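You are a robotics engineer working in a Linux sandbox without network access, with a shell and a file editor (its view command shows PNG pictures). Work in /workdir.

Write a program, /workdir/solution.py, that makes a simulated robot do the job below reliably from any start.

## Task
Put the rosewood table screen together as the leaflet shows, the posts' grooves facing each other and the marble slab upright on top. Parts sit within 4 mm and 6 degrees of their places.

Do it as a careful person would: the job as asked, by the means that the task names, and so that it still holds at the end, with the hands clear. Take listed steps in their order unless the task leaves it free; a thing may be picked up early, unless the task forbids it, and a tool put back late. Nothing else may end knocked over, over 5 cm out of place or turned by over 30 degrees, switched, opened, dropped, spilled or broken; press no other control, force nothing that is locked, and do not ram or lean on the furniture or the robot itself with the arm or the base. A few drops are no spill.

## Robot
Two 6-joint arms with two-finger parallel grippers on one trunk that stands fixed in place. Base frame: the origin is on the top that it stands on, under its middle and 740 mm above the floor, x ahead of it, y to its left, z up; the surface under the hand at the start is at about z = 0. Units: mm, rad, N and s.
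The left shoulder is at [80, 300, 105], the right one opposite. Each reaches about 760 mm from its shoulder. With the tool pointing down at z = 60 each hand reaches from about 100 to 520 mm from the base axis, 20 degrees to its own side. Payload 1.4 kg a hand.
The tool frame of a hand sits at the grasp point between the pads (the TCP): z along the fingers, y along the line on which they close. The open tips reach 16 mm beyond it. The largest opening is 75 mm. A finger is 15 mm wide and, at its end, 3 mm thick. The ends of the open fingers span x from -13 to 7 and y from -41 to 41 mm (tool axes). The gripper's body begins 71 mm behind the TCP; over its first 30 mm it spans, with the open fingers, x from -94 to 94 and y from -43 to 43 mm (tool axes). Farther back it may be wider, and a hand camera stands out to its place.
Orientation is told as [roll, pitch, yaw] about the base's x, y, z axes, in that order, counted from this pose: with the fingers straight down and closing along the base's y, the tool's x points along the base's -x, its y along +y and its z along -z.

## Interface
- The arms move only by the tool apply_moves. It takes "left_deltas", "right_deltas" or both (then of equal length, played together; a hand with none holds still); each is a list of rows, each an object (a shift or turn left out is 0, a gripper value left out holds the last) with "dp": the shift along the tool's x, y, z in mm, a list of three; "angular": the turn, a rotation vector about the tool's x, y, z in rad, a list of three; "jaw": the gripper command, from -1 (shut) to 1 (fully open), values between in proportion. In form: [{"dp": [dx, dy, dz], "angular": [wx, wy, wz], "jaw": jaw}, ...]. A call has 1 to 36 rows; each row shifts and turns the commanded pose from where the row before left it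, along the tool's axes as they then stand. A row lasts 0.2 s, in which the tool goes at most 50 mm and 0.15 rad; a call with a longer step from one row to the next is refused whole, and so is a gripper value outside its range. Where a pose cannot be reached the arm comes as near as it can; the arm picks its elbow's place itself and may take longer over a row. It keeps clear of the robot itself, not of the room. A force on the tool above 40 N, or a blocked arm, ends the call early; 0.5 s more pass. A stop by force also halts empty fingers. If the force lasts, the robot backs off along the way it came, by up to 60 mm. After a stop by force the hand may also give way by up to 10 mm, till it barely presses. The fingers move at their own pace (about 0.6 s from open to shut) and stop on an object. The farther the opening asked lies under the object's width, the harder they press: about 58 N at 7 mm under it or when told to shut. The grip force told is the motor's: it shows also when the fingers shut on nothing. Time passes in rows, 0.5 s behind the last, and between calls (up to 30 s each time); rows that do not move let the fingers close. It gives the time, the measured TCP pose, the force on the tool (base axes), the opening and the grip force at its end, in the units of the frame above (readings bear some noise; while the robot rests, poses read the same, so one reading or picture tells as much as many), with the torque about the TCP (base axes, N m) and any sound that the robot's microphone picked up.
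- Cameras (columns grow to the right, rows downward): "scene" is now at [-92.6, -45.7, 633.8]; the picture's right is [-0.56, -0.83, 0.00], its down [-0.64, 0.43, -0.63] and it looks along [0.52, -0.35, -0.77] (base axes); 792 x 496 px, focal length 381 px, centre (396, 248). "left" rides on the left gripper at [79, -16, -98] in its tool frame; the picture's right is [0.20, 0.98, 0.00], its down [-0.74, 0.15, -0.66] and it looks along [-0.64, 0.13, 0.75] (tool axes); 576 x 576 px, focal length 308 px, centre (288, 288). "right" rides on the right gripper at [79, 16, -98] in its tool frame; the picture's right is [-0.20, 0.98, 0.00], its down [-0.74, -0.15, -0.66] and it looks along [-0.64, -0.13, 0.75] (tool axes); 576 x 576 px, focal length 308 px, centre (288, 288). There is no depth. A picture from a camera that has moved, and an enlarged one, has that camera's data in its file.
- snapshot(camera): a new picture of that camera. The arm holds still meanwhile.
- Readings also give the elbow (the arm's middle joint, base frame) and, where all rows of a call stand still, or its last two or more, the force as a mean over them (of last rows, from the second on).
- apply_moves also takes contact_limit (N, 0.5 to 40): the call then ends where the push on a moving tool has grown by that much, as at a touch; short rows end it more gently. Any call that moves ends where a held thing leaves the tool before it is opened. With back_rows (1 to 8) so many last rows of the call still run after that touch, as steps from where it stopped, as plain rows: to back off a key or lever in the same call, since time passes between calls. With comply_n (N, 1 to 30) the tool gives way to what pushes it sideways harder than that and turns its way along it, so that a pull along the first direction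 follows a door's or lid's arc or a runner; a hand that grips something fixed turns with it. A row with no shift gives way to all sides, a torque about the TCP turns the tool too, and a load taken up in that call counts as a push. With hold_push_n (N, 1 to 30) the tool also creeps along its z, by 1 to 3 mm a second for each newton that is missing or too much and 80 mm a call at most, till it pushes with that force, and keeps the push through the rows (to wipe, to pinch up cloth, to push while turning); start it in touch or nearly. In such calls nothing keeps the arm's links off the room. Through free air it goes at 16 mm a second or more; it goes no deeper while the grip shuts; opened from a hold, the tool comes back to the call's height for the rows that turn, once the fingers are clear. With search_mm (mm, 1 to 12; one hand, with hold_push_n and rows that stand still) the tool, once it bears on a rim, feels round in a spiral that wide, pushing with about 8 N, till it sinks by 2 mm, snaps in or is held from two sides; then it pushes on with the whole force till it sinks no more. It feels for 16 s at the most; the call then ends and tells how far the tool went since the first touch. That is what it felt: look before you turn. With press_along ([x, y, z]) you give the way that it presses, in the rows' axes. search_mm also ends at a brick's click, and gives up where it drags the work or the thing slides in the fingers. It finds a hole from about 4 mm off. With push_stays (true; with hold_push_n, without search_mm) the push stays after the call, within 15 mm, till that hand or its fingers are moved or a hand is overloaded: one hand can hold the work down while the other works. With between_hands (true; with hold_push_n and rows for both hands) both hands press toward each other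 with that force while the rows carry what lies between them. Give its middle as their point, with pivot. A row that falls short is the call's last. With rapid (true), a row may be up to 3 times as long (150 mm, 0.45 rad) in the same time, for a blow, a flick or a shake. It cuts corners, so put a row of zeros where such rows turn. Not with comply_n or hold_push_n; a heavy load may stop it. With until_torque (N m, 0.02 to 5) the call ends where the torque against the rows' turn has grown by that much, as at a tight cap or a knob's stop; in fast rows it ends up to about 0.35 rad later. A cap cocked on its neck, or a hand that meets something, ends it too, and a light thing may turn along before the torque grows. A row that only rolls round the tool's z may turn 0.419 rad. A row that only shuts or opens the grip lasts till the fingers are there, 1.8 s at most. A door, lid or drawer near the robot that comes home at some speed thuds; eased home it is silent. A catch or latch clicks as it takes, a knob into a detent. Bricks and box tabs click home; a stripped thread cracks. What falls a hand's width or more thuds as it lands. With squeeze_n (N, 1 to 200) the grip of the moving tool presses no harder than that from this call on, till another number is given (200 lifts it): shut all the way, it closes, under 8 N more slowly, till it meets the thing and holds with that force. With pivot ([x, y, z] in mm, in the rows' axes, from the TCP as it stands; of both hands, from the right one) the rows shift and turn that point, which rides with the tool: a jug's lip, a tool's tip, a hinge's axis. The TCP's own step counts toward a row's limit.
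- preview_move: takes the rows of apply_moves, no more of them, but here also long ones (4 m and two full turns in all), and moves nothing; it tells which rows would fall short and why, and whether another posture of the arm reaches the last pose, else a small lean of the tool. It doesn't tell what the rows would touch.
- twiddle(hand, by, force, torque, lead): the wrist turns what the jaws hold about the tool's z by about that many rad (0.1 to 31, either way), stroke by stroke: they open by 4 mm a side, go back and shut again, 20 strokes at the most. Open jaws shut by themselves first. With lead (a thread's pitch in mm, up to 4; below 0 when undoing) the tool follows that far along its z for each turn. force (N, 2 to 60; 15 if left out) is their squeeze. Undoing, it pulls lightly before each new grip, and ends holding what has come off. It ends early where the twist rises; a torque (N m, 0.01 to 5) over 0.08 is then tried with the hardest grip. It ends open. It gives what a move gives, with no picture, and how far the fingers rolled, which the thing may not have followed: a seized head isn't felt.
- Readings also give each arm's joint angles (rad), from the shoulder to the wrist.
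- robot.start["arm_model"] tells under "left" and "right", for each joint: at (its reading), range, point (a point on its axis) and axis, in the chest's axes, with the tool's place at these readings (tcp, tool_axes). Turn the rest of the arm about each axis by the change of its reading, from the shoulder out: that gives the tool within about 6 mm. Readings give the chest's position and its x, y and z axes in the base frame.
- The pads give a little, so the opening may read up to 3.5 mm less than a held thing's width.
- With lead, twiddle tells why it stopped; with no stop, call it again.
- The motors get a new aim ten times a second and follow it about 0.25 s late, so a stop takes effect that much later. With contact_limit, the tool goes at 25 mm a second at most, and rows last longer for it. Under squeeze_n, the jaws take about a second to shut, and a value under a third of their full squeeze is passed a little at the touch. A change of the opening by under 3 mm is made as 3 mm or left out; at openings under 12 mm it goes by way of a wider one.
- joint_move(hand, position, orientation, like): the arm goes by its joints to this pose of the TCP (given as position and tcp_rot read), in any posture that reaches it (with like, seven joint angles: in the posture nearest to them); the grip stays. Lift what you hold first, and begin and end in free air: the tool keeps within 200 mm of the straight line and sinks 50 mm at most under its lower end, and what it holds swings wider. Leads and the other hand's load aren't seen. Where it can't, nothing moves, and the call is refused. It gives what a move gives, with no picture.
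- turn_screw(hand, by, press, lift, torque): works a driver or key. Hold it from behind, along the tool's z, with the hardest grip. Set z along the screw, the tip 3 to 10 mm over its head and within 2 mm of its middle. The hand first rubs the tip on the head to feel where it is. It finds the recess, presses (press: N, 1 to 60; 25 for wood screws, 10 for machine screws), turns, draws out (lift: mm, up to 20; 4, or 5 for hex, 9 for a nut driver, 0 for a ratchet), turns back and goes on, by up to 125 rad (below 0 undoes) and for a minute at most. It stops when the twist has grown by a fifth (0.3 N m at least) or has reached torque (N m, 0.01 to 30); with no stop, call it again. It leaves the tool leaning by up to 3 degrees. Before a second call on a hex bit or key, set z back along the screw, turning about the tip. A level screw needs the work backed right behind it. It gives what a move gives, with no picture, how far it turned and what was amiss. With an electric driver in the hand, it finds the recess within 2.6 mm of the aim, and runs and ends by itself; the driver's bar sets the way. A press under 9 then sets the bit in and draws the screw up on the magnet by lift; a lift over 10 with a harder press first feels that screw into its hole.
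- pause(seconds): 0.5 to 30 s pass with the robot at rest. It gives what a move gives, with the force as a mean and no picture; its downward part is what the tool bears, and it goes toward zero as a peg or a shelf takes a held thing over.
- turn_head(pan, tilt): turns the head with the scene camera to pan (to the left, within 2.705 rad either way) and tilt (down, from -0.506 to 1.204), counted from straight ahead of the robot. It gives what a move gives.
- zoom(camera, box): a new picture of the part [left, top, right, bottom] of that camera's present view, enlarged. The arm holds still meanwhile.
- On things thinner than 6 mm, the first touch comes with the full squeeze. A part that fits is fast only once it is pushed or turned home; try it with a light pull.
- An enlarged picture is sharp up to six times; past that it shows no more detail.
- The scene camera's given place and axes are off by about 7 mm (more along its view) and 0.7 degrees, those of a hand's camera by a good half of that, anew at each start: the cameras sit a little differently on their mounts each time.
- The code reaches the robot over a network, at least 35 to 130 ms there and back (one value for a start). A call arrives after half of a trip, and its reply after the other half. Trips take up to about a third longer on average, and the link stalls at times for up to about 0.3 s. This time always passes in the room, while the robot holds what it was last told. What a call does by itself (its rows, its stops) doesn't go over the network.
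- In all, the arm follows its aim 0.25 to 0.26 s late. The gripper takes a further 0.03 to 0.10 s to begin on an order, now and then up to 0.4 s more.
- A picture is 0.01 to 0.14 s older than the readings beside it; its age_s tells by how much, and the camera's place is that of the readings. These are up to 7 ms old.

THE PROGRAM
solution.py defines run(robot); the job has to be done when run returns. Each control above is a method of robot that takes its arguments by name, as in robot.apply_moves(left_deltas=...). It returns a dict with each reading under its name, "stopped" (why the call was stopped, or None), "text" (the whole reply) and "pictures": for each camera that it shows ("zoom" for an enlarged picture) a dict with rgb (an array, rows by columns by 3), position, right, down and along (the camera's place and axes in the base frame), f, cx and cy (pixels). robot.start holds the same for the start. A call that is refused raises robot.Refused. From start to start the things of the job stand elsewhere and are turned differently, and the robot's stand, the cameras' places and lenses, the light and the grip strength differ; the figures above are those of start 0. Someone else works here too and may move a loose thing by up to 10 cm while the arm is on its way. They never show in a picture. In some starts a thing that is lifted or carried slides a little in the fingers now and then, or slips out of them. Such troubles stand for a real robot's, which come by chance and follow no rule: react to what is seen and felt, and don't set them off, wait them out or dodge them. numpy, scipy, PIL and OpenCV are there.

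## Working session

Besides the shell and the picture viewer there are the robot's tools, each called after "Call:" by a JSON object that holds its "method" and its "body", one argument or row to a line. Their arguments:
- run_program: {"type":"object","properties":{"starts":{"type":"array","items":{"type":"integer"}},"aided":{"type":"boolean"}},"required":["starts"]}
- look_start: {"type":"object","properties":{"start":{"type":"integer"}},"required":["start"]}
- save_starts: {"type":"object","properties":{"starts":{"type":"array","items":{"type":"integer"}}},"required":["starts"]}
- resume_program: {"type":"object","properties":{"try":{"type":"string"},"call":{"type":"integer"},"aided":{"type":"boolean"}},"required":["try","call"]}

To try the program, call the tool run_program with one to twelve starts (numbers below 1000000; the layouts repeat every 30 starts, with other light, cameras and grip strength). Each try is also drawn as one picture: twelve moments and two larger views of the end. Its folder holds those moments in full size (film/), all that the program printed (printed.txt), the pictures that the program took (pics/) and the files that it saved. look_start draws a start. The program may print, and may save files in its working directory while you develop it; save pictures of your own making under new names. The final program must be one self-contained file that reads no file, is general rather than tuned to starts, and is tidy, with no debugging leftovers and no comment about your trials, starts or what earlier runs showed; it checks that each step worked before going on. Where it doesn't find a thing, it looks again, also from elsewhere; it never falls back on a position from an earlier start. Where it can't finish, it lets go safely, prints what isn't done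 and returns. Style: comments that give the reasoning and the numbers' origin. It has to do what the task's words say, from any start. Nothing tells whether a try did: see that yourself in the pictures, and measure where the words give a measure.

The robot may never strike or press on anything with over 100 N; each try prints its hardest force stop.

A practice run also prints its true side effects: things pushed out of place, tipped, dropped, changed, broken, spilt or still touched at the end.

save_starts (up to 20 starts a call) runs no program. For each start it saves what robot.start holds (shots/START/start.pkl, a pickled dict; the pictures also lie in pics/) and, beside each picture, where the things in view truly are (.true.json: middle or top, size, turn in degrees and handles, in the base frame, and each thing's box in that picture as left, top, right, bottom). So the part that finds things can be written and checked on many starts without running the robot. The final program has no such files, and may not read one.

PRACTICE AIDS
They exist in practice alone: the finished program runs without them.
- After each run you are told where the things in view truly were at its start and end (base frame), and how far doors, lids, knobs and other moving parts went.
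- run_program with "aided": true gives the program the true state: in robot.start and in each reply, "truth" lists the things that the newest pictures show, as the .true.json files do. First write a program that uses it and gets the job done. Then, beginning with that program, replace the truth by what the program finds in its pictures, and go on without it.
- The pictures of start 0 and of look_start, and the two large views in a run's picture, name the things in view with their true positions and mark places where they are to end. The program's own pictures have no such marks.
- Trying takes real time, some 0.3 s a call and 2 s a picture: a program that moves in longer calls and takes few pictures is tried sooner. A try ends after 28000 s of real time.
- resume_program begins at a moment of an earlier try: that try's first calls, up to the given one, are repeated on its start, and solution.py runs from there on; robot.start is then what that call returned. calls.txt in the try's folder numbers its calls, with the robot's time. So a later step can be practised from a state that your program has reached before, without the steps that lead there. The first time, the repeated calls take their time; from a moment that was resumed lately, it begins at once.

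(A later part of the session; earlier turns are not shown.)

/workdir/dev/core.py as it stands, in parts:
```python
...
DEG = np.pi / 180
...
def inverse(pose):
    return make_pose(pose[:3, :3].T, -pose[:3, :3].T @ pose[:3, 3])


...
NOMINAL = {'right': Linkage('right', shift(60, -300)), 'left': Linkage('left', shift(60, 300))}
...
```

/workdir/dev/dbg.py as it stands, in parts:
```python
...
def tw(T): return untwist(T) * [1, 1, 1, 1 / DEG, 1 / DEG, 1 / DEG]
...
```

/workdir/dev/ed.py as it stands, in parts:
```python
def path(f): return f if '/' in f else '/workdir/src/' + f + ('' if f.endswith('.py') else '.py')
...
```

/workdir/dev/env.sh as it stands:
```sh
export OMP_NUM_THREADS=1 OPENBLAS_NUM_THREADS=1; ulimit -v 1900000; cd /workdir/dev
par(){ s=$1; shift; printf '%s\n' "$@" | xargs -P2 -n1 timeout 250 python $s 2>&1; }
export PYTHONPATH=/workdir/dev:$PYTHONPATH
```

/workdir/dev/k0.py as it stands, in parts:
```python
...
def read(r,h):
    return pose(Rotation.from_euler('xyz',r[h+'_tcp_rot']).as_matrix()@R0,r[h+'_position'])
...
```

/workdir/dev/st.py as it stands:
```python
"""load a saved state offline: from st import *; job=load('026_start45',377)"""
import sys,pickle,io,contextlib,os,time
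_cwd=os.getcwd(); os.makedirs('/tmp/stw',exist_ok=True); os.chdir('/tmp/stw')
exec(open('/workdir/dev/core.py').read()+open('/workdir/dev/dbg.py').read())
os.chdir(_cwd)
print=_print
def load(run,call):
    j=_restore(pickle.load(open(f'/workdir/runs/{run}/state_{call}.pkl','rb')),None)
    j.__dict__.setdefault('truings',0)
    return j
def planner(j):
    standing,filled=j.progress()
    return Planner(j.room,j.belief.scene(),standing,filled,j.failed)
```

```bash
cd /workdir/dev; . ./env.sh; cat > g2.py <<'E'
from st import *
import glob
for run in sys.argv[1:]:
    cs=sorted(int(f.split('_')[-1][:-4]) for f in glob.glob(f'/workdir/runs/{run}/state_*.pkl'))
    print(run)
    for c in cs:
        b=load(run,c).belief
        sd=lambda n: np.sqrt(b.cov.diagonal()[b.slots[n]])*[1,1,1,1/DEG,1/DEG,1/DEG]
        print(c,'mount',tw(b.local['scene camera']).round(1),'sd',sd('scene camera').round(1),'rbase',tw(inverse(NOMINAL['right'].base)@b.local['right base']).round(1),'lbase',tw(inverse(NOMINAL['left'].base)@b.local['left base']).round(1)[:3])
E
python g2.py 072_start192 | cut -c1-200
```

```text
072_start192
43 mount [ 3.3  8.5 -7.6 -0.6  0.3  0.5] sd [3.  1.6 1.3 0.1 0.2 0.2] rbase [-4.8 -5.7  0.7  0.1 -0.4  0. ] lbase [ 1.8 -0.1  1.2]
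65 mount [ 2.9  5.2 -4.7 -0.6  0.2  0.5] sd [2.7 1.5 1.1 0.1 0.2 0.2] rbase [-12.9   0.9   0.7  -0.1  -1.2  -0. ] lbase [ 1.8 -0.1  1.2]
89 mount [ 2.7  5.2 -4.8 -0.6  0.2  0.5] sd [2.6 1.3 1.  0.1 0.2 0.2] rbase [-13.2   1.3   0.1  -0.   -1.1  -0. ] lbase [ 1.8 -0.1  1.2]
115 mount [ 2.3  5.4 -4.9 -0.6  0.2  0.5] sd [2.5 1.3 1.  0.1 0.2 0.2] rbase [-12.9   2.   -0.1  -0.   -1.2  -0. ] lbase [ 1.8 -0.1  1.2]
148 mount [ 3.3  4.  -3.7 -0.6  0.2  0.4] sd [2.1 1.2 0.9 0.1 0.1 0.2] rbase [-11.4   2.4  -1.5   0.   -1.2  -0. ] lbase [ 1.8 -0.1  1.2]
177 mount [ 3.1  4.1 -3.7 -0.6  0.2  0.4] sd [2.  1.1 0.9 0.1 0.1 0.2] rbase [-11.3   2.3  -1.7  -0.   -1.2  -0. ] lbase [ 1.8 -0.1  1.2]
193 mount [ 3.4  4.  -3.7 -0.6  0.2  0.4] sd [1.9 1.1 0.8 0.1 0.1 0.2] rbase [-11.5   2.3  -1.7  -0.   -1.2  -0. ] lbase [ 1.8 -0.1  1.2]
224 mount [ 3.2  4.  -3.7 -0.6  0.2  0.4] sd [1.9 1.1 0.8 0.1 0.1 0.2] rbase [-11.4   2.3  -1.4  -0.   -1.2  -0. ] lbase [ 1.8 -0.1  1.2]
265 mount [ 3.3  3.9 -3.6 -0.6  0.2  0.4] sd [1.9 1.1 0.8 0.1 0.1 0.2] rbase [-11.2   2.1  -1.   -0.   -1.2  -0. ] lbase [ 1.8 -0.1  1.2]
297 mount [ 3.2  3.9 -3.6 -0.6  0.2  0.4] sd [1.9 1.1 0.8 0.1 0.1 0.2] rbase [-11.    2.   -1.4  -0.1  -1.3  -0. ] lbase [ 1.8 -0.1  1.2]
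328 mount [ 3.2  3.9 -3.6 -0.6  0.2  0.4] sd [1.9 1.1 0.8 0.1 0.1 0.2] rbase [-11.1   2.   -1.4  -0.1  -1.3  -0. ] lbase [ 1.8 -0.1  1.2]
360 mount [ 2.9  3.9 -3.6 -0.6  0.2  0.5] sd [1.8 1.1 0.8 0.1 0.1 0.1] rbase [-11.    1.9  -1.5  -0.1  -1.3  -0. ] lbase [ 1.8 -0.1  1.2]
390 mount [ 3.3  3.6 -3.4 -0.6  0.1  0.4] sd [1.8 1.  0.8 0.  0.1 0.1] rbase [-10.8   2.1  -1.4  -0.1  -1.3  -0. ] lbase [ 1.8 -0.1  1.2]
421 mount [ 2.8  3.6 -3.4 -0.6  0.2  0.4] sd [1.7 1.  0.8 0.  0.1 0.1] rbase [-10.7   2.1  -1.4  -0.1  -1.3  -0. ] lbase [ 1.8 -0.1  1.2]
451 mount [ 2.8  3.5 -3.4 -0.6  0.2  0.4] sd [1.7 1.  0.8 0.  0.1 0.1] rbase [-10.8   2.3  -1.4  -0.   -1.3  -0. ] lbase [ 1.8 -0.1  1.2]
505 mount [ 3.9  2.5 -2.3 -0.6  0.   0.3] sd [0.8 0.7 0.5 0.  0.1 0.1] rbase [-9.8  1.1 -1.5 -0.  -1.3 -0. ] lbase [ 1.8 -0.1  1.2]
570 mount [ 3.8  2.1 -1.8 -0.5 -0.   0.2] sd [0.7 0.7 0.4 0.  0.1 0.1] rbase [-9.3  0.6 -1.5 -0.  -1.3 -0. ] lbase [ 1.8 -0.1  1.2]
```

```bash
cd /workdir/dev; . ./env.sh; ./lg 72_start192 0 66 "credit" | cut -c1-120; python - <<'E'
import pickle
O=pickle.load(open('/workdir/runs/072_start192/obs.pkl','rb'))
import sys; sys.argv=['x']
from st import *
for o in O[:40]:
    if o['observer']=='scene camera': print(o['call'],o['name'],tw(o['cam']).round(1), np.sqrt(np.linalg.inv(o['information']+1e-9*np.eye(6)).diagonal()[:3]).round(2))
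E
```

```text
[8] ## take stock
[13] fit 0 c13 s holder id 0.49/0.29 sh0.77 f 1134 [10.4 1.8 1.2 -0.4 -0.4 8.8]
[14] fit 1 c14 s leaflet1 id 0.67 sh0.59 f 819 [-7.3 0.9 -0.5 -0.1 -0. 0. ]
[17] fit 2 c17 s leaflet2 id 0.72 sh0.69 f 929 [-12.3 -8.3 6.8 0.2 0. 2. ]
[20] fit 3 c20 s stand id 0.73/0.73 sh1.00 f 1551 [-19.2 6.7 -0.4 0. 0.2 1.1]
[21] fit 4 c21 s stand id 0.73/0.73 sh1.00 f 1522 [-0. -0. 0. -0. 0. 0.]
[22] fit 5 c22 s rail id 0.81/0.26/0.29 sh1.00 f 1952 [-25.1 0.5 -0.1 0. 0.1 -2.3]
[23] fit 6 c23 s rail id 0.80/0.26/0.33 sh1.00 f 1952 [0. 0.1 -0.1 -0. 0. 0. ]
[26] fit 7 c26 s post1 id 0.15/0.15 sh1.00 f 1941 [-0. 13.8 1.6 -5.3 -0. 0. ]
[29] fit 8 c29 s post1 id 0.59/0.61 sh0.36 f 1941 [-0. -4.1 -2.8 -4.5 0. 0. ]
[30] fit 9 c30 s post1 id 0.58/0.60 sh0.36 f 1941 [0. 0. 0. -0.1 0. -0. ]
[31] fit 10 c31 s post1 id 0.61/0.45 sh0.36 f 1941 [0.2 1.5 25. -1. 0. 0. ]
[32] fit 11 c32 s post1 id 0.58/0.58 sh0.37 f 1941 [0. 0. -0. -0.1 0. -0. ]
[35] fit 12 c35 r rail True 0.60/0.65 sh0.27 f 308 [-26. -6. -9.6 -2.2 2. 1.8]
[36] fit 13 c36 r post1 id 0.68/0.59 sh1.00 f 586 [3.1 5.9 -3.9 3. 0.8 -0.2]
[37] fit 14 c37 r post2 id 0.61/0.64 sh0.90 f 1117 [0.7 -5.5 -17.9 0.5 -0.3 0. ]
[43] ## c43 218s plan(144s) stand:r -> ([300.0, -220.0], 30) tilt 0 drop 0
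[46] fit 15 c46 r holder True-MOVED 0.42/0.68 sh0.32 f 308 [5.3 -20.3 -29.2 -3. -0.8 2.4]
[46] fit 16 c46 r stand True 0.79/0.79 sh0.91 f 308 [12.8 9.9 1.7 -0.2 -0.5 1.8]
[46] fit 17 c46 r rail True 0.89/0.89 sh1.00 f 308 [-0.7 1.5 -0.3 -0.1 -0.1 0.2]
[46] fit 18 c46 r post2 True 0.88/0.90 sh0.17 f 308 [-0.1 4.3 -1. -1.8 -0. 0. ]
[49] fit 19 c49 r holder True 0.77/0.77 sh0.22 f 308 [7. -5.8 3.1 -0.1 -0.1 0.2]
[49] fit 20 c49 r stand True 0.84/0.87 sh0.03 f 308 [1. -0.4 0.5 -0. -0. -0. ]
[49] fit 21 c49 r post1 False 0.10/0.16 sh0.49 f 308 [0.4 -1.7 0.7 0.3 0.1 -0. ]
[54] fit 22 c54 r holder True 0.66/0.66 sh0.67 f 308 [0.6 -0.4 -1.5 -0.4 -0.1 -0.2]
[54] fit 23 c54 r stand None 0.19/0.19 sh0.12 f 308 [0.4 0.3 -0. 0. 0. 0.1]
[58] fit 24 c58 r holder True 0.61/0.61 sh0.67 f 308 [1.6 1.2 1.9 0.1 -0.1 -0.3]
[58] fit 25 c58 r stand True 0.71/0.71 sh0.09 f 308 [-0.2 -0.3 -0. -0. 0. -0.1]
[61] fit 26 c61 r holder True 0.55/0.55 sh0.76 f 308 [-0.2 0.3 1.3 0.3 -0.4 0.1]
[61] fit 27 c61 r stand True 0.79/0.80 sh0.37 f 308 [-0.1 -0.3 -0.2 -0. 0. -0. ]
[65] fit 28 c65 r holder True 0.70/0.72 sh0.14 f 308 [-0.7 0.2 -0.1 0. 0.2 -0. ]
[65] fit 29 c65 r stand True 0.77/0.77 sh0.90 f 308 [-0.1 0.7 -0. 0.2 -0.1 0.2]
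[65] fit 30 c65 r rail True 0.88/0.88 sh1.00 f 308 [-0.8 -0. -0.4 -0.1 -0.1 -0.1]
[65] ## c65 432s plan(147s) stand:r -> ([280.0, -320.0], -15) tilt 0 drop 0
[66] jaw 33.6 -> 33.9
 [1.2, 31. , 86.6]]), array([[1.6, 39.9, 59.9]]), array([[0., 0., 8.]]), array([[0., 0., 72.]])]
 File "solution.py", line 3222, in run
 try: _run(R)
 ~~~~^^^
 File "solution.py", line 3033, in run
 job.work()
 ~~~~~~~~^^
 File "solution.py", line 2994, in work
 self.take_stock()
 ~~~~~~~~~~~~~~~^^
 File "solution.py", line 3079, in <lambda>
 o = getattr(cls, name); setattr(cls, name, lambda s, *a, **k: f(o, s, *a, **k))
 ~^^^^^^^^^^^^^^^
 File "solution.py", line 3158, in _
 if s.troubles > OPT.get('maxtroubles', 4): raise SystemError('max troubles')
 ^^^^^^^^^^^^^^^^^^^^^^^^^^^^^^^^^
SystemError: max troubles

13 holder [0. 0. 0. 0. 0. 0.] [0.2 0.1 0.4]
14 leaflet1 [ 0.9 -0.  -1.  -0.6  0.   0.1] [0.4 1.  0.8]
17 leaflet2 [ 1.5 -0.3 -0.6 -0.5  0.1  0.3] [0.4 1.  0.8]
20 stand [ 2.5  8.1 -7.4 -0.6  0.2  0.5] [0.4 0.2 0.6]
21 stand [ 3.2  8.4 -7.5 -0.6  0.3  0.5] [0.4 0.2 0.6]
22 rail [ 3.3  8.4 -7.5 -0.6  0.3  0.5] [1.6 4.2 4.6]
23 rail [ 4.2  7.9 -7.1 -0.6  0.4  0.6] [1.6 4.2 4.7]
29 post1 [ 4.2  8.  -7.1 -0.6  0.4  0.6] [6.2 4.6 3.7]
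30 post1 [ 4.3  7.9 -7.  -0.6  0.4  0.6] [6.3 4.7 3.7]
31 post1 [ 4.3  7.9 -7.  -0.6  0.4  0.6] [6.2 4.6 3.6]
32 post1 [ 3.7  8.4 -7.5 -0.6  0.3  0.6] [6.4 4.8 3.7]
```

```bash
cd /workdir/dev; . ./env.sh; ls ../runs | sed 's/_.*//' | uniq -c | tail -24 | tr '\n' ' '; cat > g3.py <<'E'
import glob,re,numpy as np,os
rows=[]
for d in sorted(glob.glob('/workdir/runs/0[5-9]*')):
    if not os.path.exists(d+'/log.txt'): continue
    txt=open(d+'/log.txt').read()
    if not txt.startswith('[') or 'take stock' not in txt[:3000]: continue
    turns=[int(l.split()[0]) for l in open(d+'/calls.txt') if 'turn_head' in l]
    fits=[(int(m[1]),m[2],m[3],m[4],np.array(m[5].split(),float)) for m in re.finditer(r'\[(\d+)\]   fit \d+ c\d+ s (stand|holder) (\S+) (\S+) sh\S+ f \d+ \[(.*?)\]',txt)]
    first=min([int(x) for x in re.findall(r'## c(\d+) .*plan',txt)] or [0])
    out=[]
    for t in turns:
        if t<first: continue
        f=[x for x in fits if t<x[0]<t+6 and x[2]!='id'][:1]
        if f and np.hypot(*f[0][4][:2])>3: out.append(f'c{f[0][0]} {f[0][1]} {f[0][2]} {f[0][3]} {f[0][4][:2]}')
    print(os.path.basename(d),len([t for t in turns if t>first]),*out,sep=' | ')
E
python g3.py | cut -c1-220
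```

```text
     10 049       1 050       1 051       1 052       6 053       1 054       1 055       1 056      10 057       1 058       1 059       1 060      10 061      10 062       3 063       1 064       1 065       1 066       1 067       1 068       1 069       1 070       1 071      10 072 052_start152 | 4
053_start150 | 3
053_start151 | 3
053_start154 | 3
053_start155 | 3
053_start156 | 2
053_start157 | 13
054_start157 | 20
055_start157 | 21
057_start160 | 8
057_start161 | 3
057_start162 | 0
057_start163 | 1
057_start164 | 1
057_start165 | 3
057_start166 | 2
057_start167 | 25 | c275 holder True 0.58/0.58 [-4.2 -2.5]
057_start168 | 3 | c108 holder True-MOVED 0.30/0.57 [ -0.2 -11.6]
057_start169 | 2
058_start167 | 4
060_start167 | 2
061_start170 | 1
061_start171 | 10
061_start172 | 1
061_start173 | 1
061_start174 | 1 | c468 holder True 0.69/0.70 [-1.6 -3.2]
061_start175 | 1
061_start176 | 0
061_start177 | 4
061_start178 | 3
061_start179 | 1
063_start181 | 1
063_start182 | 0
063_start183 | 1
072_start190 | 6
072_start191 | 4
072_start192 | 24 | c495 holder True-MOVED 0.22/0.63 [ -0.5 -13.4] | c631 holder True-MOVED 0.49/0.86 [ -1.6 -12. ] | c634 stand True 0.34/0.35 [-1.5  8.4]
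072_start193 | 6
072_start194 | 5
072_start195 | 28
072_start196 | 9 | c106 holder True 0.66/0.66 [ 1.6 -4. ]
072_start197 | 2
072_start198 | 3 | c104 holder True 0.52/0.56 [-1.6 -6. ]
072_start199 | 3 | c125 holder True 0.62/0.61 [-4.2  1.5]
```

```bash
cd /workdir/runs; grep -H -E "fit [0-9]+ c[0-9]+ . (stand|holder) (None|False) 0\.[0-9]+/0\.(3[3-9]|4[0-9])" 0[5-9]*/log.txt | awk '{split($8,a,"/"); if (a[1]<0.27) print}' | sed -E 's/log.txt:\[[0-9]+\] +fit//; s/ +/ /g' | grep -v start192 | cut -c1-110 | head -70
```

```text
063_start183/ 118 c269 l stand None 0.22/0.44 sh0.11 f 354 [ 1.1 0.4 -0.1 -0. -0.1 -0.1]
```

```bash
cd /workdir/dev; . ./env.sh; grep -E '## ' ../runs/072_start191/log.txt | awk -F'[][]' '$2+0>=270 && $2+0<=485' | cut -c1-230; ./lg 72_start191 385 447 credit | cut -c1-130
```

```text
[290] ## c290 972s plan(1s) bracket3:r -> bracket3 tilt 55 drop 0
[329] ## c329 1044s plan(1s) bracket4:l -> ([190.0, -160.0], -15) tilt 42 drop 0
[336] ## SHORT 336 ["left hand out of reach, approached as far as the arm can: row 9 (row 9: the arm would meet the robot's body; short by 5.0 mm and 0.0 rad)"]
[338] ## SHORT 338 ["left hand out of reach, approached as far as the arm can: row 6 (row 6: the arm would meet the robot's body; short by 3.0 mm and 0.0 rad)"]
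[339] ## SHORT 339 ["left hand out of reach, approached as far as the arm can: row 1 (row 1: the arm would meet the robot's body; short by 18.0 mm and 0.017 rad)"]
[339] ## c339 Trouble: the left arm is held back.
[342] ## take stock
[345] ## c345 1066s plan(1s) bracket4:l -> ([190.0, -160.0], -15) tilt 24 drop 0
[373] ## c373 1110s plan(1s) bracket4:r -> ([130.0, -10.0], 105) tilt 12 drop 0
[403] ## c403 1160s plan(0s) bracket4:r -> bracket4 tilt 55 drop 0
[414] ## c414 Trouble: the grip on the bracket4 is 0 mm wide.
[419] ## take stock
[437] ## c437 1205s plan(2s) bracket4:l -> ([220.0, 140.0], 30) tilt 48 drop 0
[442] ## SHORT 442 ["left hand out of reach, approached as far as the arm can: row 4 (row 4: the arm would meet the robot's body; short by 5.0 mm and 0.0 rad)"]
[444] ## SHORT 444 ["left hand out of reach, approached as far as the arm can: row 1 (row 1: the arm would meet the robot's body; short by 4.0 mm and 0.017 rad)"]
[445] ## SHORT 445 ["left hand out of reach, approached as far as the arm can: row 1 (row 1: the arm would meet the robot's body; short by 23.0 mm and 0.035 rad)"]
[445] ## c445 Trouble: the left arm is held back.
[448] ## take stock
[452] ## c452 1225s plan(1s) bracket4:l -> ([310.0, -100.0], 15) tilt 52 drop 0
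[463] ## SHORT 463 ["left hand out of reach, approached as far as the arm can: row 1 (row 1: the arm would meet the robot's body; short by 5.0 mm and 0.0 rad)"]
[464] ## SHORT 464 ["left hand out of reach, approached as far as the arm can: row 1 (row 1: the arm would meet the robot's body; short by 26.0 mm and 0.035 rad)"]
[464] ## c464 Trouble: the hand does not get to the bracket4.
[467] ## take stock
[471] ## c471 1254s plan(2s) bracket4:l -> ([220.0, 110.0], 0) tilt 44 drop 0
[477] ## SHORT 477 ["left hand out of reach, approached as far as the arm can: row 4 (row 4: the arm would meet the robot's body; short by 6.0 mm and 0.0 rad)"]
[480] ## SHORT 480 ["left hand out of reach, approached as far as the arm can: row 1 (row 1: the arm would meet the robot's body; short by 3.0 mm and 0.035 rad)"]
[480] ## c480 Trouble: the left arm is held back.
[484] ## take stock
[385] line to [190.7 -159.6 74.7] miss [0.6 1.4 1. ] F [0. -0.5 -1. ] w 7.2
[386] line to [190.7 -159.6 82.7] miss [0.9 1. 0.7] F [-0.2 -1.1 -1.8] w 7.2
[387] fit 156 c387 r bracket4 True 0.53/0.53/0.52 sh0.57 f 746 [0.6 0.3 0. 0.5 -0.7 -0.4]
[391] fit 157 c391 r bracket4 True 0.52/0.53/0.55 sh0.57 f 759 [-0. -0. 0.3 0.1 -0.2 -0. ]
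[392] line to [129.8 -9.3 77.5] miss [-0.9 0.4 1. ] F [0.8 4.4 1.6] w 7.2
[393] fit 158 c393 r bracket4 True 0.53/0.53/0.55 sh0.57 f 759 [-0. -0. 0.1 -0. -0.1 -0.1]
[394] line to [129.4 -8.1 56.6] miss [0.3 0.1 0.5] F [0.5 0.3 1.3] w 7.2
[394] settled [0.4 0.3 0.5] rot [0.1 -0.1 -0.1] F [0.5 0.3 1.3]
[396] fit 159 c396 r bracket4 True 0.50/0.51/0.52 sh0.57 f 756 [-0. -0. 0.1 0. -0.1 -0. ]
[397] line to [129.4 -8.1 56.6] miss [0.3 -0.2 0.7] F [-0.1 -0.9 1.2] w 7.2
[397] settled [0.1 -0.4 0.7] rot [-0.3 0.1 -0. ] F [-0.1 -0.9 1.2]
[398] line to [129.4 -8.1 46.1] miss [0.2 0.3 -2.8] F [-0.8 0.4 4.4] w 7.2
[399] line to [129.2 -8.4 48.9] miss [-0.1 0.8 -0.2] F [0.1 -0.3 0.9] w 7.2
[400] jaw 20 -> 20.2
[401] line to [129.2 -8.4 68.9] miss [-0.1 1.3 0.6] F [0. -0.2 -1.9] w 20.2
[402] line to [129.2 -8.4 120.9] miss [-0.8 2.1 1.4] F [0.1 -0.1 -1. ] w 20.2
[403] fit 160 c403 r bracket4 True 0.28/0.22 sh1.00 f 925 [7.9 1.8 0.5 -0.1 -0.1 -1.1]
[403] ## c403 1160s plan(0s) bracket4:r -> bracket4 tilt 55 drop 0
[404] jaw 20 -> 20.2
[408] fit 161 c408 r bracket4 False 0.20/0.26 sh0.93 f 743 [1.7 2.1 0.1 0.1 -0. 0.1]
[409] fit 162 c409 s bracket4 True 0.28/0.13 sh0.40 f 1722 [5. -0.6 -0.1 -0. 0. 0.1]
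[410] line to [128. -7.2 62.9] miss [0.2 0.7 0.7] F [1.1 0.2 1.3] w 20.2
[411] fit 163 c411 r bracket4 True 0.30/0.23 sh0.97 f 708 [1.8 2.4 1.4 0.1 -0.3 -0.1]
[412] line to [127.1 -7.4 53. ] miss [0.9 0.6 -0. ] F [-0.5 -0.5 1.2] w 20.2
[412] settled [0.9 0.6 -0. ] rot [-0. -0.2 -0.1] F [-0.5 -0.5 1.2]
[413] line to [127.1 -7.4 41. ] miss [0.3 -1. -0.5] F [-0.2 1. 1. ] w 20.2
[414] jaw 0.0 -> 0.0
[414] ## c414 Trouble: the grip on the bracket4 is 0 mm wide.
[415] jaw 12.0 -> 11.9
[416] line to [126.3 -7.7 47.7] miss [-0.5 0.1 0.9] F [-0.9 -0.3 -2. ] w 11.9
[419] ## take stock
[420] fit 164 c420 s holder True 0.63/0.63 sh0.73 f 1046 [-0. 0.4 -0.1 0. -0. 0.1]
[421] fit 165 c421 s stand True 0.57/0.57 sh0.83 f 1098 [-0. -0. 0. 0. -0. 0.]
[422] fit 166 c422 s rail True 0.74/0.73 sh1.00 f 1722 [0. -0. -0. 0. -0. -0.]
[429] fit 167 c429 s leaflet2 id 0.45 sh0.43 f 1035 [15.6 -10. -0.2 0. 0.1 -3.4]
[432] fit 168 c432 s bracket4 id 0.19 sh0.99 f 1705 [2. 1.1 6.3 8.5 -9.1 -2.7]
[433] fit 169 c433 s bracket4 id 0.16 sh0.85 f 1712 [1.5 -2.8 1.7 -4. 2.1 0.5]
[434] fit 170 c434 s bracket4 id 0.16 sh0.90 f 1722 [2.5 -0.6 5.6 2.8 -8.9 0.3]
[435] fit 171 c435 s bracket4 id 0.18 sh0.84 f 1705 [2.3 -5.2 1.1 -1.3 1.6 -3.2]
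[436] fit 172 c436 s bracket4 id 0.12 sh0.59 f 1722 [-1. 0.6 -17.3 -3.7 -1.4 1. ]
[437] fit 173 c437 s bracket4 id 0.72 sh0.80 f 1712 [-0.1 2.8 0.9 -2.6 -0. 0. ]
[437] ## c437 1205s plan(2s) bracket4:l -> ([220.0, 140.0], 30) tilt 48 drop 0
[438] jaw 20 -> 20.2
[441] fit 174 c441 l bracket4 True 0.66/0.66 sh1.00 f 769 [0.5 0.6 -0. -0. -0.1 0.1]
[442] ## SHORT 442 ["left hand out of reach, approached as far as the arm can: row 4 (row 4: the arm would meet the robot's body; 
[442] line to [114.1 60.3 43.3] miss [1.1 -0.1 -5.2] F [0. -0.4 1.8] w 20.2
[443] fit 175 c443 l bracket4 True 0.69/0.69 sh1.00 f 862 [-0. -0.6 0.4 -0.1 0. 0. ]
[444] ## SHORT 444 ["left hand out of reach, approached as far as the arm can: row 1 (row 1: the arm would meet the robot's body; 
[444] line to [114.3 60.5 33.3] miss [1.5 0.3 -15.2] F [0.3 0.2 1.3] w 20.2
[445] ## SHORT 445 ["left hand out of reach, approached as far as the arm can: row 1 (row 1: the arm would meet the robot's body; 
[445] line to [114.3 60.5 33.3] miss [1.5 0.3 -15.2] F [0.6 0.4 0.4] w 20.2
[445] ## c445 Trouble: the left arm is held back.
[446] line to [112.8 60.3 72.5] miss [0.3 -1.1 4.5] F [0.5 -0.8 -2.3] w 20.2
```

```bash
cd /workdir/dev; cat ../src/g_plan.py | sed -n 1,330p
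```

```text
# ---------------------------------------------------------------------------------------------
# Where an arm has room
# ---------------------------------------------------------------------------------------------

TIGHT = 2.5            # least clearance of a hand that creeps, guided by a close look
ROOMY = 18.0           # clearance on the way: a moving arm trails its aim and cuts corners
SLACK_NOW, SLACK_LATER = 0.07, 0.13    # rad to spare in the joints, now and for later steps
WALL = 3000.0
DETOURS = np.array([(0, 0, 40), (0, 0, 90), (0, 0, 150), (60, 0, 40), (-60, 0, 40), (0, 60, 40), (0, -60, 40),
                    (40, 90, 120), (40, -90, 120)])    # shifts of the hand that may lead round an obstacle


def grown(points, margin):
    """Outline from above of the points, with a margin round it."""
    angles = np.arange(16 if margin else 1) * np.pi / 8
    points = points[:, None, :2] + margin * np.c_[np.cos(angles), np.sin(angles)]
    return cv2.convexHull(points.reshape(-1, 2).astype(np.float32))[:, 0]


def prisms_of(bodies, margin=0.0):
    """Outline from above and height of each solid."""
    solids = [apply(pose, solid) for body, pose in bodies for solid in body.solids]
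    return [(grown(solid, margin), solid[:, 2].max() + margin) for solid in solids]


def bodies_of(scene, without=()):
    return [(shape_of(name), pose) for name, pose in scene.items() if name not in without]


def open_skin(side, grasp):
    return hand_skin(side, grasp.opening)


def laden_skin(side, grasp, name):
    return np.vstack([hand_skin(side, grasp.width), apply(inverse(grasp.pose), shape_of(name).skin)])


class Space:
    """Obstacles as a relief with 1 mm cells.  Nothing here overhangs, so up is always free.

    `terraces` are nested outlines with the height that is to be kept inside them; outside the
    first there is wall.  `arm` is the linkage that is to move among the obstacles.
    """

    def __init__(self, prisms, terraces=(), arm=None):
        self.prisms, self.terraces, self.arm = sorted(prisms, key=lambda prism: prism[1]), terraces, arm
        outlines = np.vstack([outline for outline, _ in terraces or prisms])
        self.origin = outlines.min(0) - 45
        self.size = (outlines.max(0) + 45 - self.origin).astype(int)
        self.reliefs = {}

    def relief(self, margin):
        """Heights in tenths of a millimetre, grown by the margin."""
        if margin not in self.reliefs:
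            heights = np.full(self.size[::-1], 10 * (WALL if self.terraces else -WALL), np.int16)
            for outline, top in self.terraces:
                cv2.fillConvexPoly(heights, (outline - self.origin).astype(np.int32), 10 * (top + margin))
            for outline, top in self.prisms:
                outline = np.round((outline - self.origin) * 8).astype(np.int32)
                cv2.fillConvexPoly(heights, outline, 10 * float(top + margin), shift=3)
                cv2.polylines(heights, [outline], True, 10 * float(top + margin), int(2 * margin), shift=3)
            self.reliefs[margin] = heights
        return self.reliefs[margin]

    def clear(self, points, margin, table=True):
        """Whether all points (along the last axis but one) keep the margin, also from the table."""
        x, y = (np.fmin(np.fmax(points[..., k] + (0.5 - self.origin[k]), 0), self.size[k] - 1).astype(int)
                for k in (X, Y))
        heights = self.relief(margin)[y, x] / 10
        return (points[..., 2] > (np.maximum(heights, margin) if table else heights)).all(-1)

    def tightness(self, side, grasp, hand):
        """Cost of how near the hand, shut or open, comes to anything."""
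        skin = apply(hand, np.vstack([hand_skin(side, grasp.width), open_skin(side, grasp)]))
        cost = np.inf
        for margin, then in ((TIGHT, 3.0), (4.0, 1.0), (6.5, 0.0)):
            if skin[:, 2].min() < TIGHT or not self.clear(skin, margin, table=False):
                break
            cost = then
        return cost

    def fits(self, q, skin, margin, table=True, arm_margin=ROOMY):
        """Whether the arm, with these points on its tool, is in reach and clear, for each row of q."""
        # To be held back does no harm, so for a pick in a tight spot it may be risked.
        good = (slack(q) > 0.03) & ~self.arm.guarded(q, min(2 * margin - 7, 10))
        links = self.arm.links(q[good])
        arm = np.concatenate([apply(links[link], LINKS[link].skin[::3]) for link in (2, 3)], 1)
        good[good] = self.clear(apply(links[-1], skin), margin, table) & self.clear(arm, max(margin, arm_margin))
        return good

    def strain(self, hands, rise, least):
        """Cost of reaching each of these tool poses and of rising from it; infinite if impossible."""
        spare = np.minimum(*(slack(self.arm.joints(shift(z=z) @ hands)) for z in (0, rise)))
        far = np.linalg.norm(hands[..., :2, 3] - self.arm.base[:2, 3], axis=-1)
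        # Far out the arm is softer and less exact.  Keeping to one arm saves getting to know the other.
        cost = 20 * np.maximum(0.28 - spare, 0) + np.maximum(far - 420, 0) / 80 + 0.5 * (self.arm.side == 'left')
        return np.where(spare > least, cost, np.inf)

    def reach(self, grasp, poses, rise, least, margin):
        """Cost of holding a part at each of many poses; the check of the clearance is coarse."""
        hands = poses @ grasp.pose
        cost = self.strain(hands, rise, least)
        good = np.isfinite(cost)
        skin = open_skin(self.arm.side, grasp)[::17]
        good[good] = self.fits(self.arm.joints(hands[good]), skin, margin, table=False)
        return np.where(good, cost + grasp.cost, np.inf)

    def way_out(self, hand, skin):
        """Shifts to the corners of a way from a tight spot into free air, or None."""
        way = self.straight_way(hand, skin)
        if way is not None:
            return way[None]
        if self.fits(self.arm.joints(shift(z=[4]) @ hand), skin, TIGHT - 0.5)[0]:
            for rise in (40 * UP, 64 * UP):
                way = self.straight_way(shift(*rise) @ hand, skin)
                if way is not None:
                    return np.array([rise, rise + way])
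        return None

    def straight_way(self, hand, skin):
        """The shift along a short straight way into free air, or None."""
        # The fingers close along a level line, and slide off a part at right angles to it.
        level = apply(turn(Z, np.array([0, 4, 1, 3, 5, 7, 2, 6]) * np.pi / 4), np.cross(hand[None, :3, 1], UP))[:, 0]
        ways = [UP] + [unit(way + rise * UP) for rise in (1.5, 0.5, 0) for way in level]
        found = []
        for way in ways:
            steps = np.arange(1, 45)[:, None] * 4.0 * way
            q = self.arm.joints(shift(*steps.T) @ hand)
            for k in range(1, min([len(steps)] + [end for end, _ in found]), 2):
                if slack(q[k]) < 0.05 or not self.fits(q[k - 1:k + 1], skin, TIGHT - 0.5).all():
                    break
                if self.fits(q[k:k + 1], skin, ROOMY + 2)[0]:
                    found.append((k - 8, steps[k]))    # a later way has to be 30 mm shorter to win
                    break
        return found[-1][1] if found else None

    def route(self, start, goal, skin, margin):
        """Joint angles of the corners of the shortest free way through some likely postures, or None."""
        ends = np.clip([start, goal], JOINT_LOW + 0.04, JOINT_HIGH - 0.04)    # either may be at a limit
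        aside = self.arm.joints(shift(*DETOURS.T)[:, None] @ self.arm.tool(ends)).reshape(-1, 6)
        reared = [q + share * (np.r_[q[0], PARKED[1:4], q[4:]] - q) for q in ends for share in (0.35, 0.7, 1)]
        lifted = [q - [0, shoulder, elbow, 0, 0, 0] for q in ends
                  for shoulder, elbow in ((0.15, 0), (0.3, 0), (0.5, 0), (0.3, -0.1), (0.6, -0.15), (0, 0.2))]
        nodes = np.vstack([aside, reared, lifted, *(np.r_[q[0], PARKED[1:]] for q in ends)])
        nodes = np.vstack([ends, nodes[self.fits(nodes, skin, margin) & (slack(nodes) > 0.05)]])
        lengths = np.linalg.norm((nodes[:, None] - nodes) * [1, 1, 1, 0.6, 0.5, 0.3], axis=2) + 0.1

        @functools.cache
        def free(i, j):
            way = self.arm.between(nodes[i], nodes[j], 12)
            return all(self.fits(way[k::4], skin, margin, arm_margin=margin).all() for k in (2, 0, 1, 3))

        # Checking a leg is slow, so only those of the shortest way are checked, and struck out.
        while (onward := dijkstra(lengths, indices=1, return_predecessors=True)[1])[0] >= 0:
            path = [0]
            while path[-1] != 1:
                path.append(onward[path[-1]])
            blocked = next((leg for leg in zip(path, path[1:]) if not free(*leg)), None)
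            if blocked is None:
                return [*nodes[path[1:-1]], goal]
            lengths[blocked] = lengths[blocked[::-1]] = np.inf
        return None


def inside(outline, points):
    normals = (np.roll(outline, -1, 0) - outline)[:, ::-1] * [-1, 1]
    return (points[..., :2] @ normals.T >= (outline * normals).sum(1)).all(-1)


class Room:
    """What is not part of the job: the robot's fixed parts, the resting arm, other kits and walls."""

    def __init__(self, belief, parked, first_reach):
        self.belief, self.parked, self.first_reach = belief, parked, first_reach
        self.known = np.zeros((0, 3))
        self.limits = self.top = self.terraces = None

    def widen(self, scene):
        """Table and room are convex, so all is safe that lies between things known to be safe."""
        middle = np.mean([pose[:3, 3] for name, pose in scene.items() if kind_of(name) != 'leaflet'], 0)
        for name, pose in scene.items():
            if kind_of(name) != 'leaflet':
                self.known = np.vstack([self.known, apply(pose, shape_of(name).corners)])
            elif abs(inverse(pose)[0] @ [*middle, 1]) < 340:    # not the leaflet of the next kit
                self.known = np.vstack([self.known, apply(pose, box((-210, 210), [0], [0]))])
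        # The robot stands on the table, too.  The things lie well inside the table's rim.
        feet = np.clip(self.known, [30, -300, 0], [30, 300, 0])
        points = np.vstack([self.known, feet])
        self.top = grown(points, 45)
        # A robot is set up where it can turn about: its elbows stand out by 190 mm.
        turrets = np.array([arm.base[:3, 3] for arm in NOMINAL.values()])
        self.limits = grown(np.vstack([grown(points, 170), grown(self.first_reach, 30), grown(turrets, 215)]), 0)
        # Beyond this kit's place stands another: small blocks nearby, a column farther off.
        self.terraces = [(self.limits, 150.0), (grown(points, 170), 40.0), (self.top, -WALL)]

    def farther_out(self, side):
        """The resting posture, turned away from the other arm as far as the room is known to be free."""
        best, outward = self.parked[side], np.sign(NOMINAL[side].base[1, 3])
        for yaw in np.arange(best[0] * outward + 0.1, 0.85, 0.1):
            q = np.r_[yaw * outward, best[1:]]
            if not all(inside(self.limits, apply(pose, body.corners)).all()
                       for body, pose in NOMINAL[side].bodies(q, WIDEST)):
                break
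            best = q
        return best

    def spots(self, step):
        """A grid of poses on the table, within good reach of an arm."""
        places = np.mgrid[100:560:step, -640:640:step].reshape(2, -1).T
        away = np.min([np.linalg.norm(places - arm.base[:2, 3], axis=1) for arm in NOMINAL.values()], 0)
        places = places[inside(self.top, places) & (away < 440)]
        return (shift(*places.T)[:, None] @ turn(Z, np.arange(0, 360, 15) * DEG)).reshape(-1, 4, 4)

    def space(self, side, bodies, parked=True):
        """The space for this arm, with the other parked or where it is; or for a thing on the table (side None)."""
        postures = self.parked if parked else self.belief.joints
        resting = [piece for other in SIDES if side not in (None, other)
                   for piece in self.belief.linkage(other).bodies(postures[other], WIDEST)]
        # The robot holds an arm back when it comes within some 28 mm of the other.
        prisms = prisms_of(bodies + self.belief.fixed_bodies()) + prisms_of(resting, 28.0)
        return Space(prisms, self.terraces, side and self.belief.linkage(side))


# ---------------------------------------------------------------------------------------------
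# Planning.  Costs are on one scale, on which an extra pick and place is ten.
# ---------------------------------------------------------------------------------------------

HOVER = 8.0            # height over the mouth of a seat at which a part is lined up
LIFT_OUT = SLOT_DEPTH + HOVER
EXTRA_MOVE = 10.0
TOPPLING = ('bracket', 'panel')    # 8 mm thin: on the table they stand, but may fall over
# Degrees by which the hand may lean sideways, as the pads will square the part up: away from the
# slab, which stands right beside the panel, or toward a part at the limit of its reach.
LEANS = {'panel': (0, 5, -5, 7, -7, 9, -9)}
# Heights from which a bar may slide home by itself, as the hand cannot always follow between the posts.
# The panel always does: pushed down with a tenon beside its groove, it would wedge 16 mm above its seat.
DROPS = {'panel': range(24, 33, 4), 'rail': range(0, 37, 4)}
OUT_OF_REACH = 35.0    # a seat for which the stand will have to be dragged, with its parts in it

# One pick and place.  `hand` is the tool's pose at the pick and `goal` the part's at the end, both
# in the base frame; the part is let go `drop` above the goal, which lies in `seat`, if in any.
# `ways` lead into free air: from the pick, from the lifted part, from the entry and from the goal.
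Move = namedtuple('Move', 'name side grasp hand goal seat drop ways', defaults=[None])
NO_MOVE = (np.inf, None)


def entry_of(name, pose, seated):
    """Where a part waits before it goes down to this pose; a bracket also keeps off its post."""
    kind = kind_of(name)
    if not seated:
        return shift(z=LIFT_OUT) @ pose
    return shift(z=TRAVEL[kind] + HOVER) @ pose @ shift(x=-4.0 * (kind == 'bracket'))


def frame_of(seats):
    """The stand with parts in these seats, in its own frame."""
    return Space(prisms_of(bodies_of({'stand': np.eye(4), **{seat: SEATS[seat] for seat in seats}})))


def free_ways(*ends):
    """The ways into free air from these (space, pose of the hand, skin); None if one is blocked."""
    ways = []
    for space, hand, skin in ends:
        ways.append(space.way_out(hand, skin))
        if ways[-1] is None:
            return None
    return ways


def cheapest(options):
    """Tuples that begin with a cost: the finite ones, cheapest first."""
    return sorted((option for option in options if np.isfinite(option[0])), key=lambda option: option[0])


class Planner:
    """Finds the next move for one state of the work.

    `scene` has the poses of all things; `standing` tells which part stands in which seat, and
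    `filled` which of these seats are done (a post may stand in its mortise but face wrongly).
    A way to hold a thing is a `key`, (side, number of the grasp); `failed` lists the
    (name, side, grasp) that have led to trouble.
    """

    def __init__(self, room, scene, standing, filled, failed):
        self.room, self.standing, self.filled, self.failed = room, standing, filled, failed
        self.scene = {**scene, **{standing[seat]: scene['stand'] @ SEATS[seat] for seat in filled}}
        self.assembly = frozenset(['stand', *standing.values()])
        self.low = frozenset(name for name in scene if kind_of(name) in ('post', 'rail')) - self.assembly
        self.spaces, self.known_picks, self.known_ways = {}, {}, {}
        self.to_fill = sorted((seat for seat in SEATS if seat not in filled), key=lambda seat: seat not in standing)
        # The leaflet's order is kept, but the seats of one kind may be filled in any order.
        self.next_seats = [seat for seat in self.to_fill if kind_of(seat) == kind_of(self.to_fill[0])]
        if self.to_fill[0] in standing:
            del self.next_seats[1:]

    def moved(self, name, goal):
        """The planner for the same state with one thing elsewhere."""
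        change, family = goal @ inverse(self.scene[name]), self.assembly if name == 'stand' else [name]
        scene = {other: change @ pose if other in family else pose for other, pose in self.scene.items()}
        return Planner(self.room, scene, self.standing, self.filled, self.failed)

    def space(self, side, without=frozenset()):
        if (side, without) not in self.spaces:
            self.spaces[side, without] = self.room.space(side, bodies_of(self.scene, without))
        return self.spaces[side, without]

    def parts_for(self, seat):
        if seat in self.standing:
            return [self.standing[seat]]
        return [name for name in self.scene if kind_of(name) == kind_of(seat) and name not in self.assembly]

    def gone_by(self, seat):
        """The things that will have left their present places by this seat's turn."""
        return frozenset(name for name in self.scene if kind_of(name) in ORDER[:ORDER.index(kind_of(seat))])

    def toppled(self, name):
        return kind_of(name) in TOPPLING and self.scene[name][2, Z] < 0.7

    def suits(self, name, grasp):
        """A part that stands would tip out of the shallow grips that are meant for a toppled one."""
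        if self.toppled(name):
            return not (grasp.square and name == 'panel')    # on end, these would have the hand level
        return grasp.square or kind_of(name) not in TOPPLING

    def picks(self, name, gone=frozenset()):
        """{key: (cost, tool pose)} for taking a thing from where it is."""
        if (name, gone) in self.known_picks:
            return self.known_picks[name, gone]
        found = self.known_picks[name, gone] = {}
        toppled = self.toppled(name)
```

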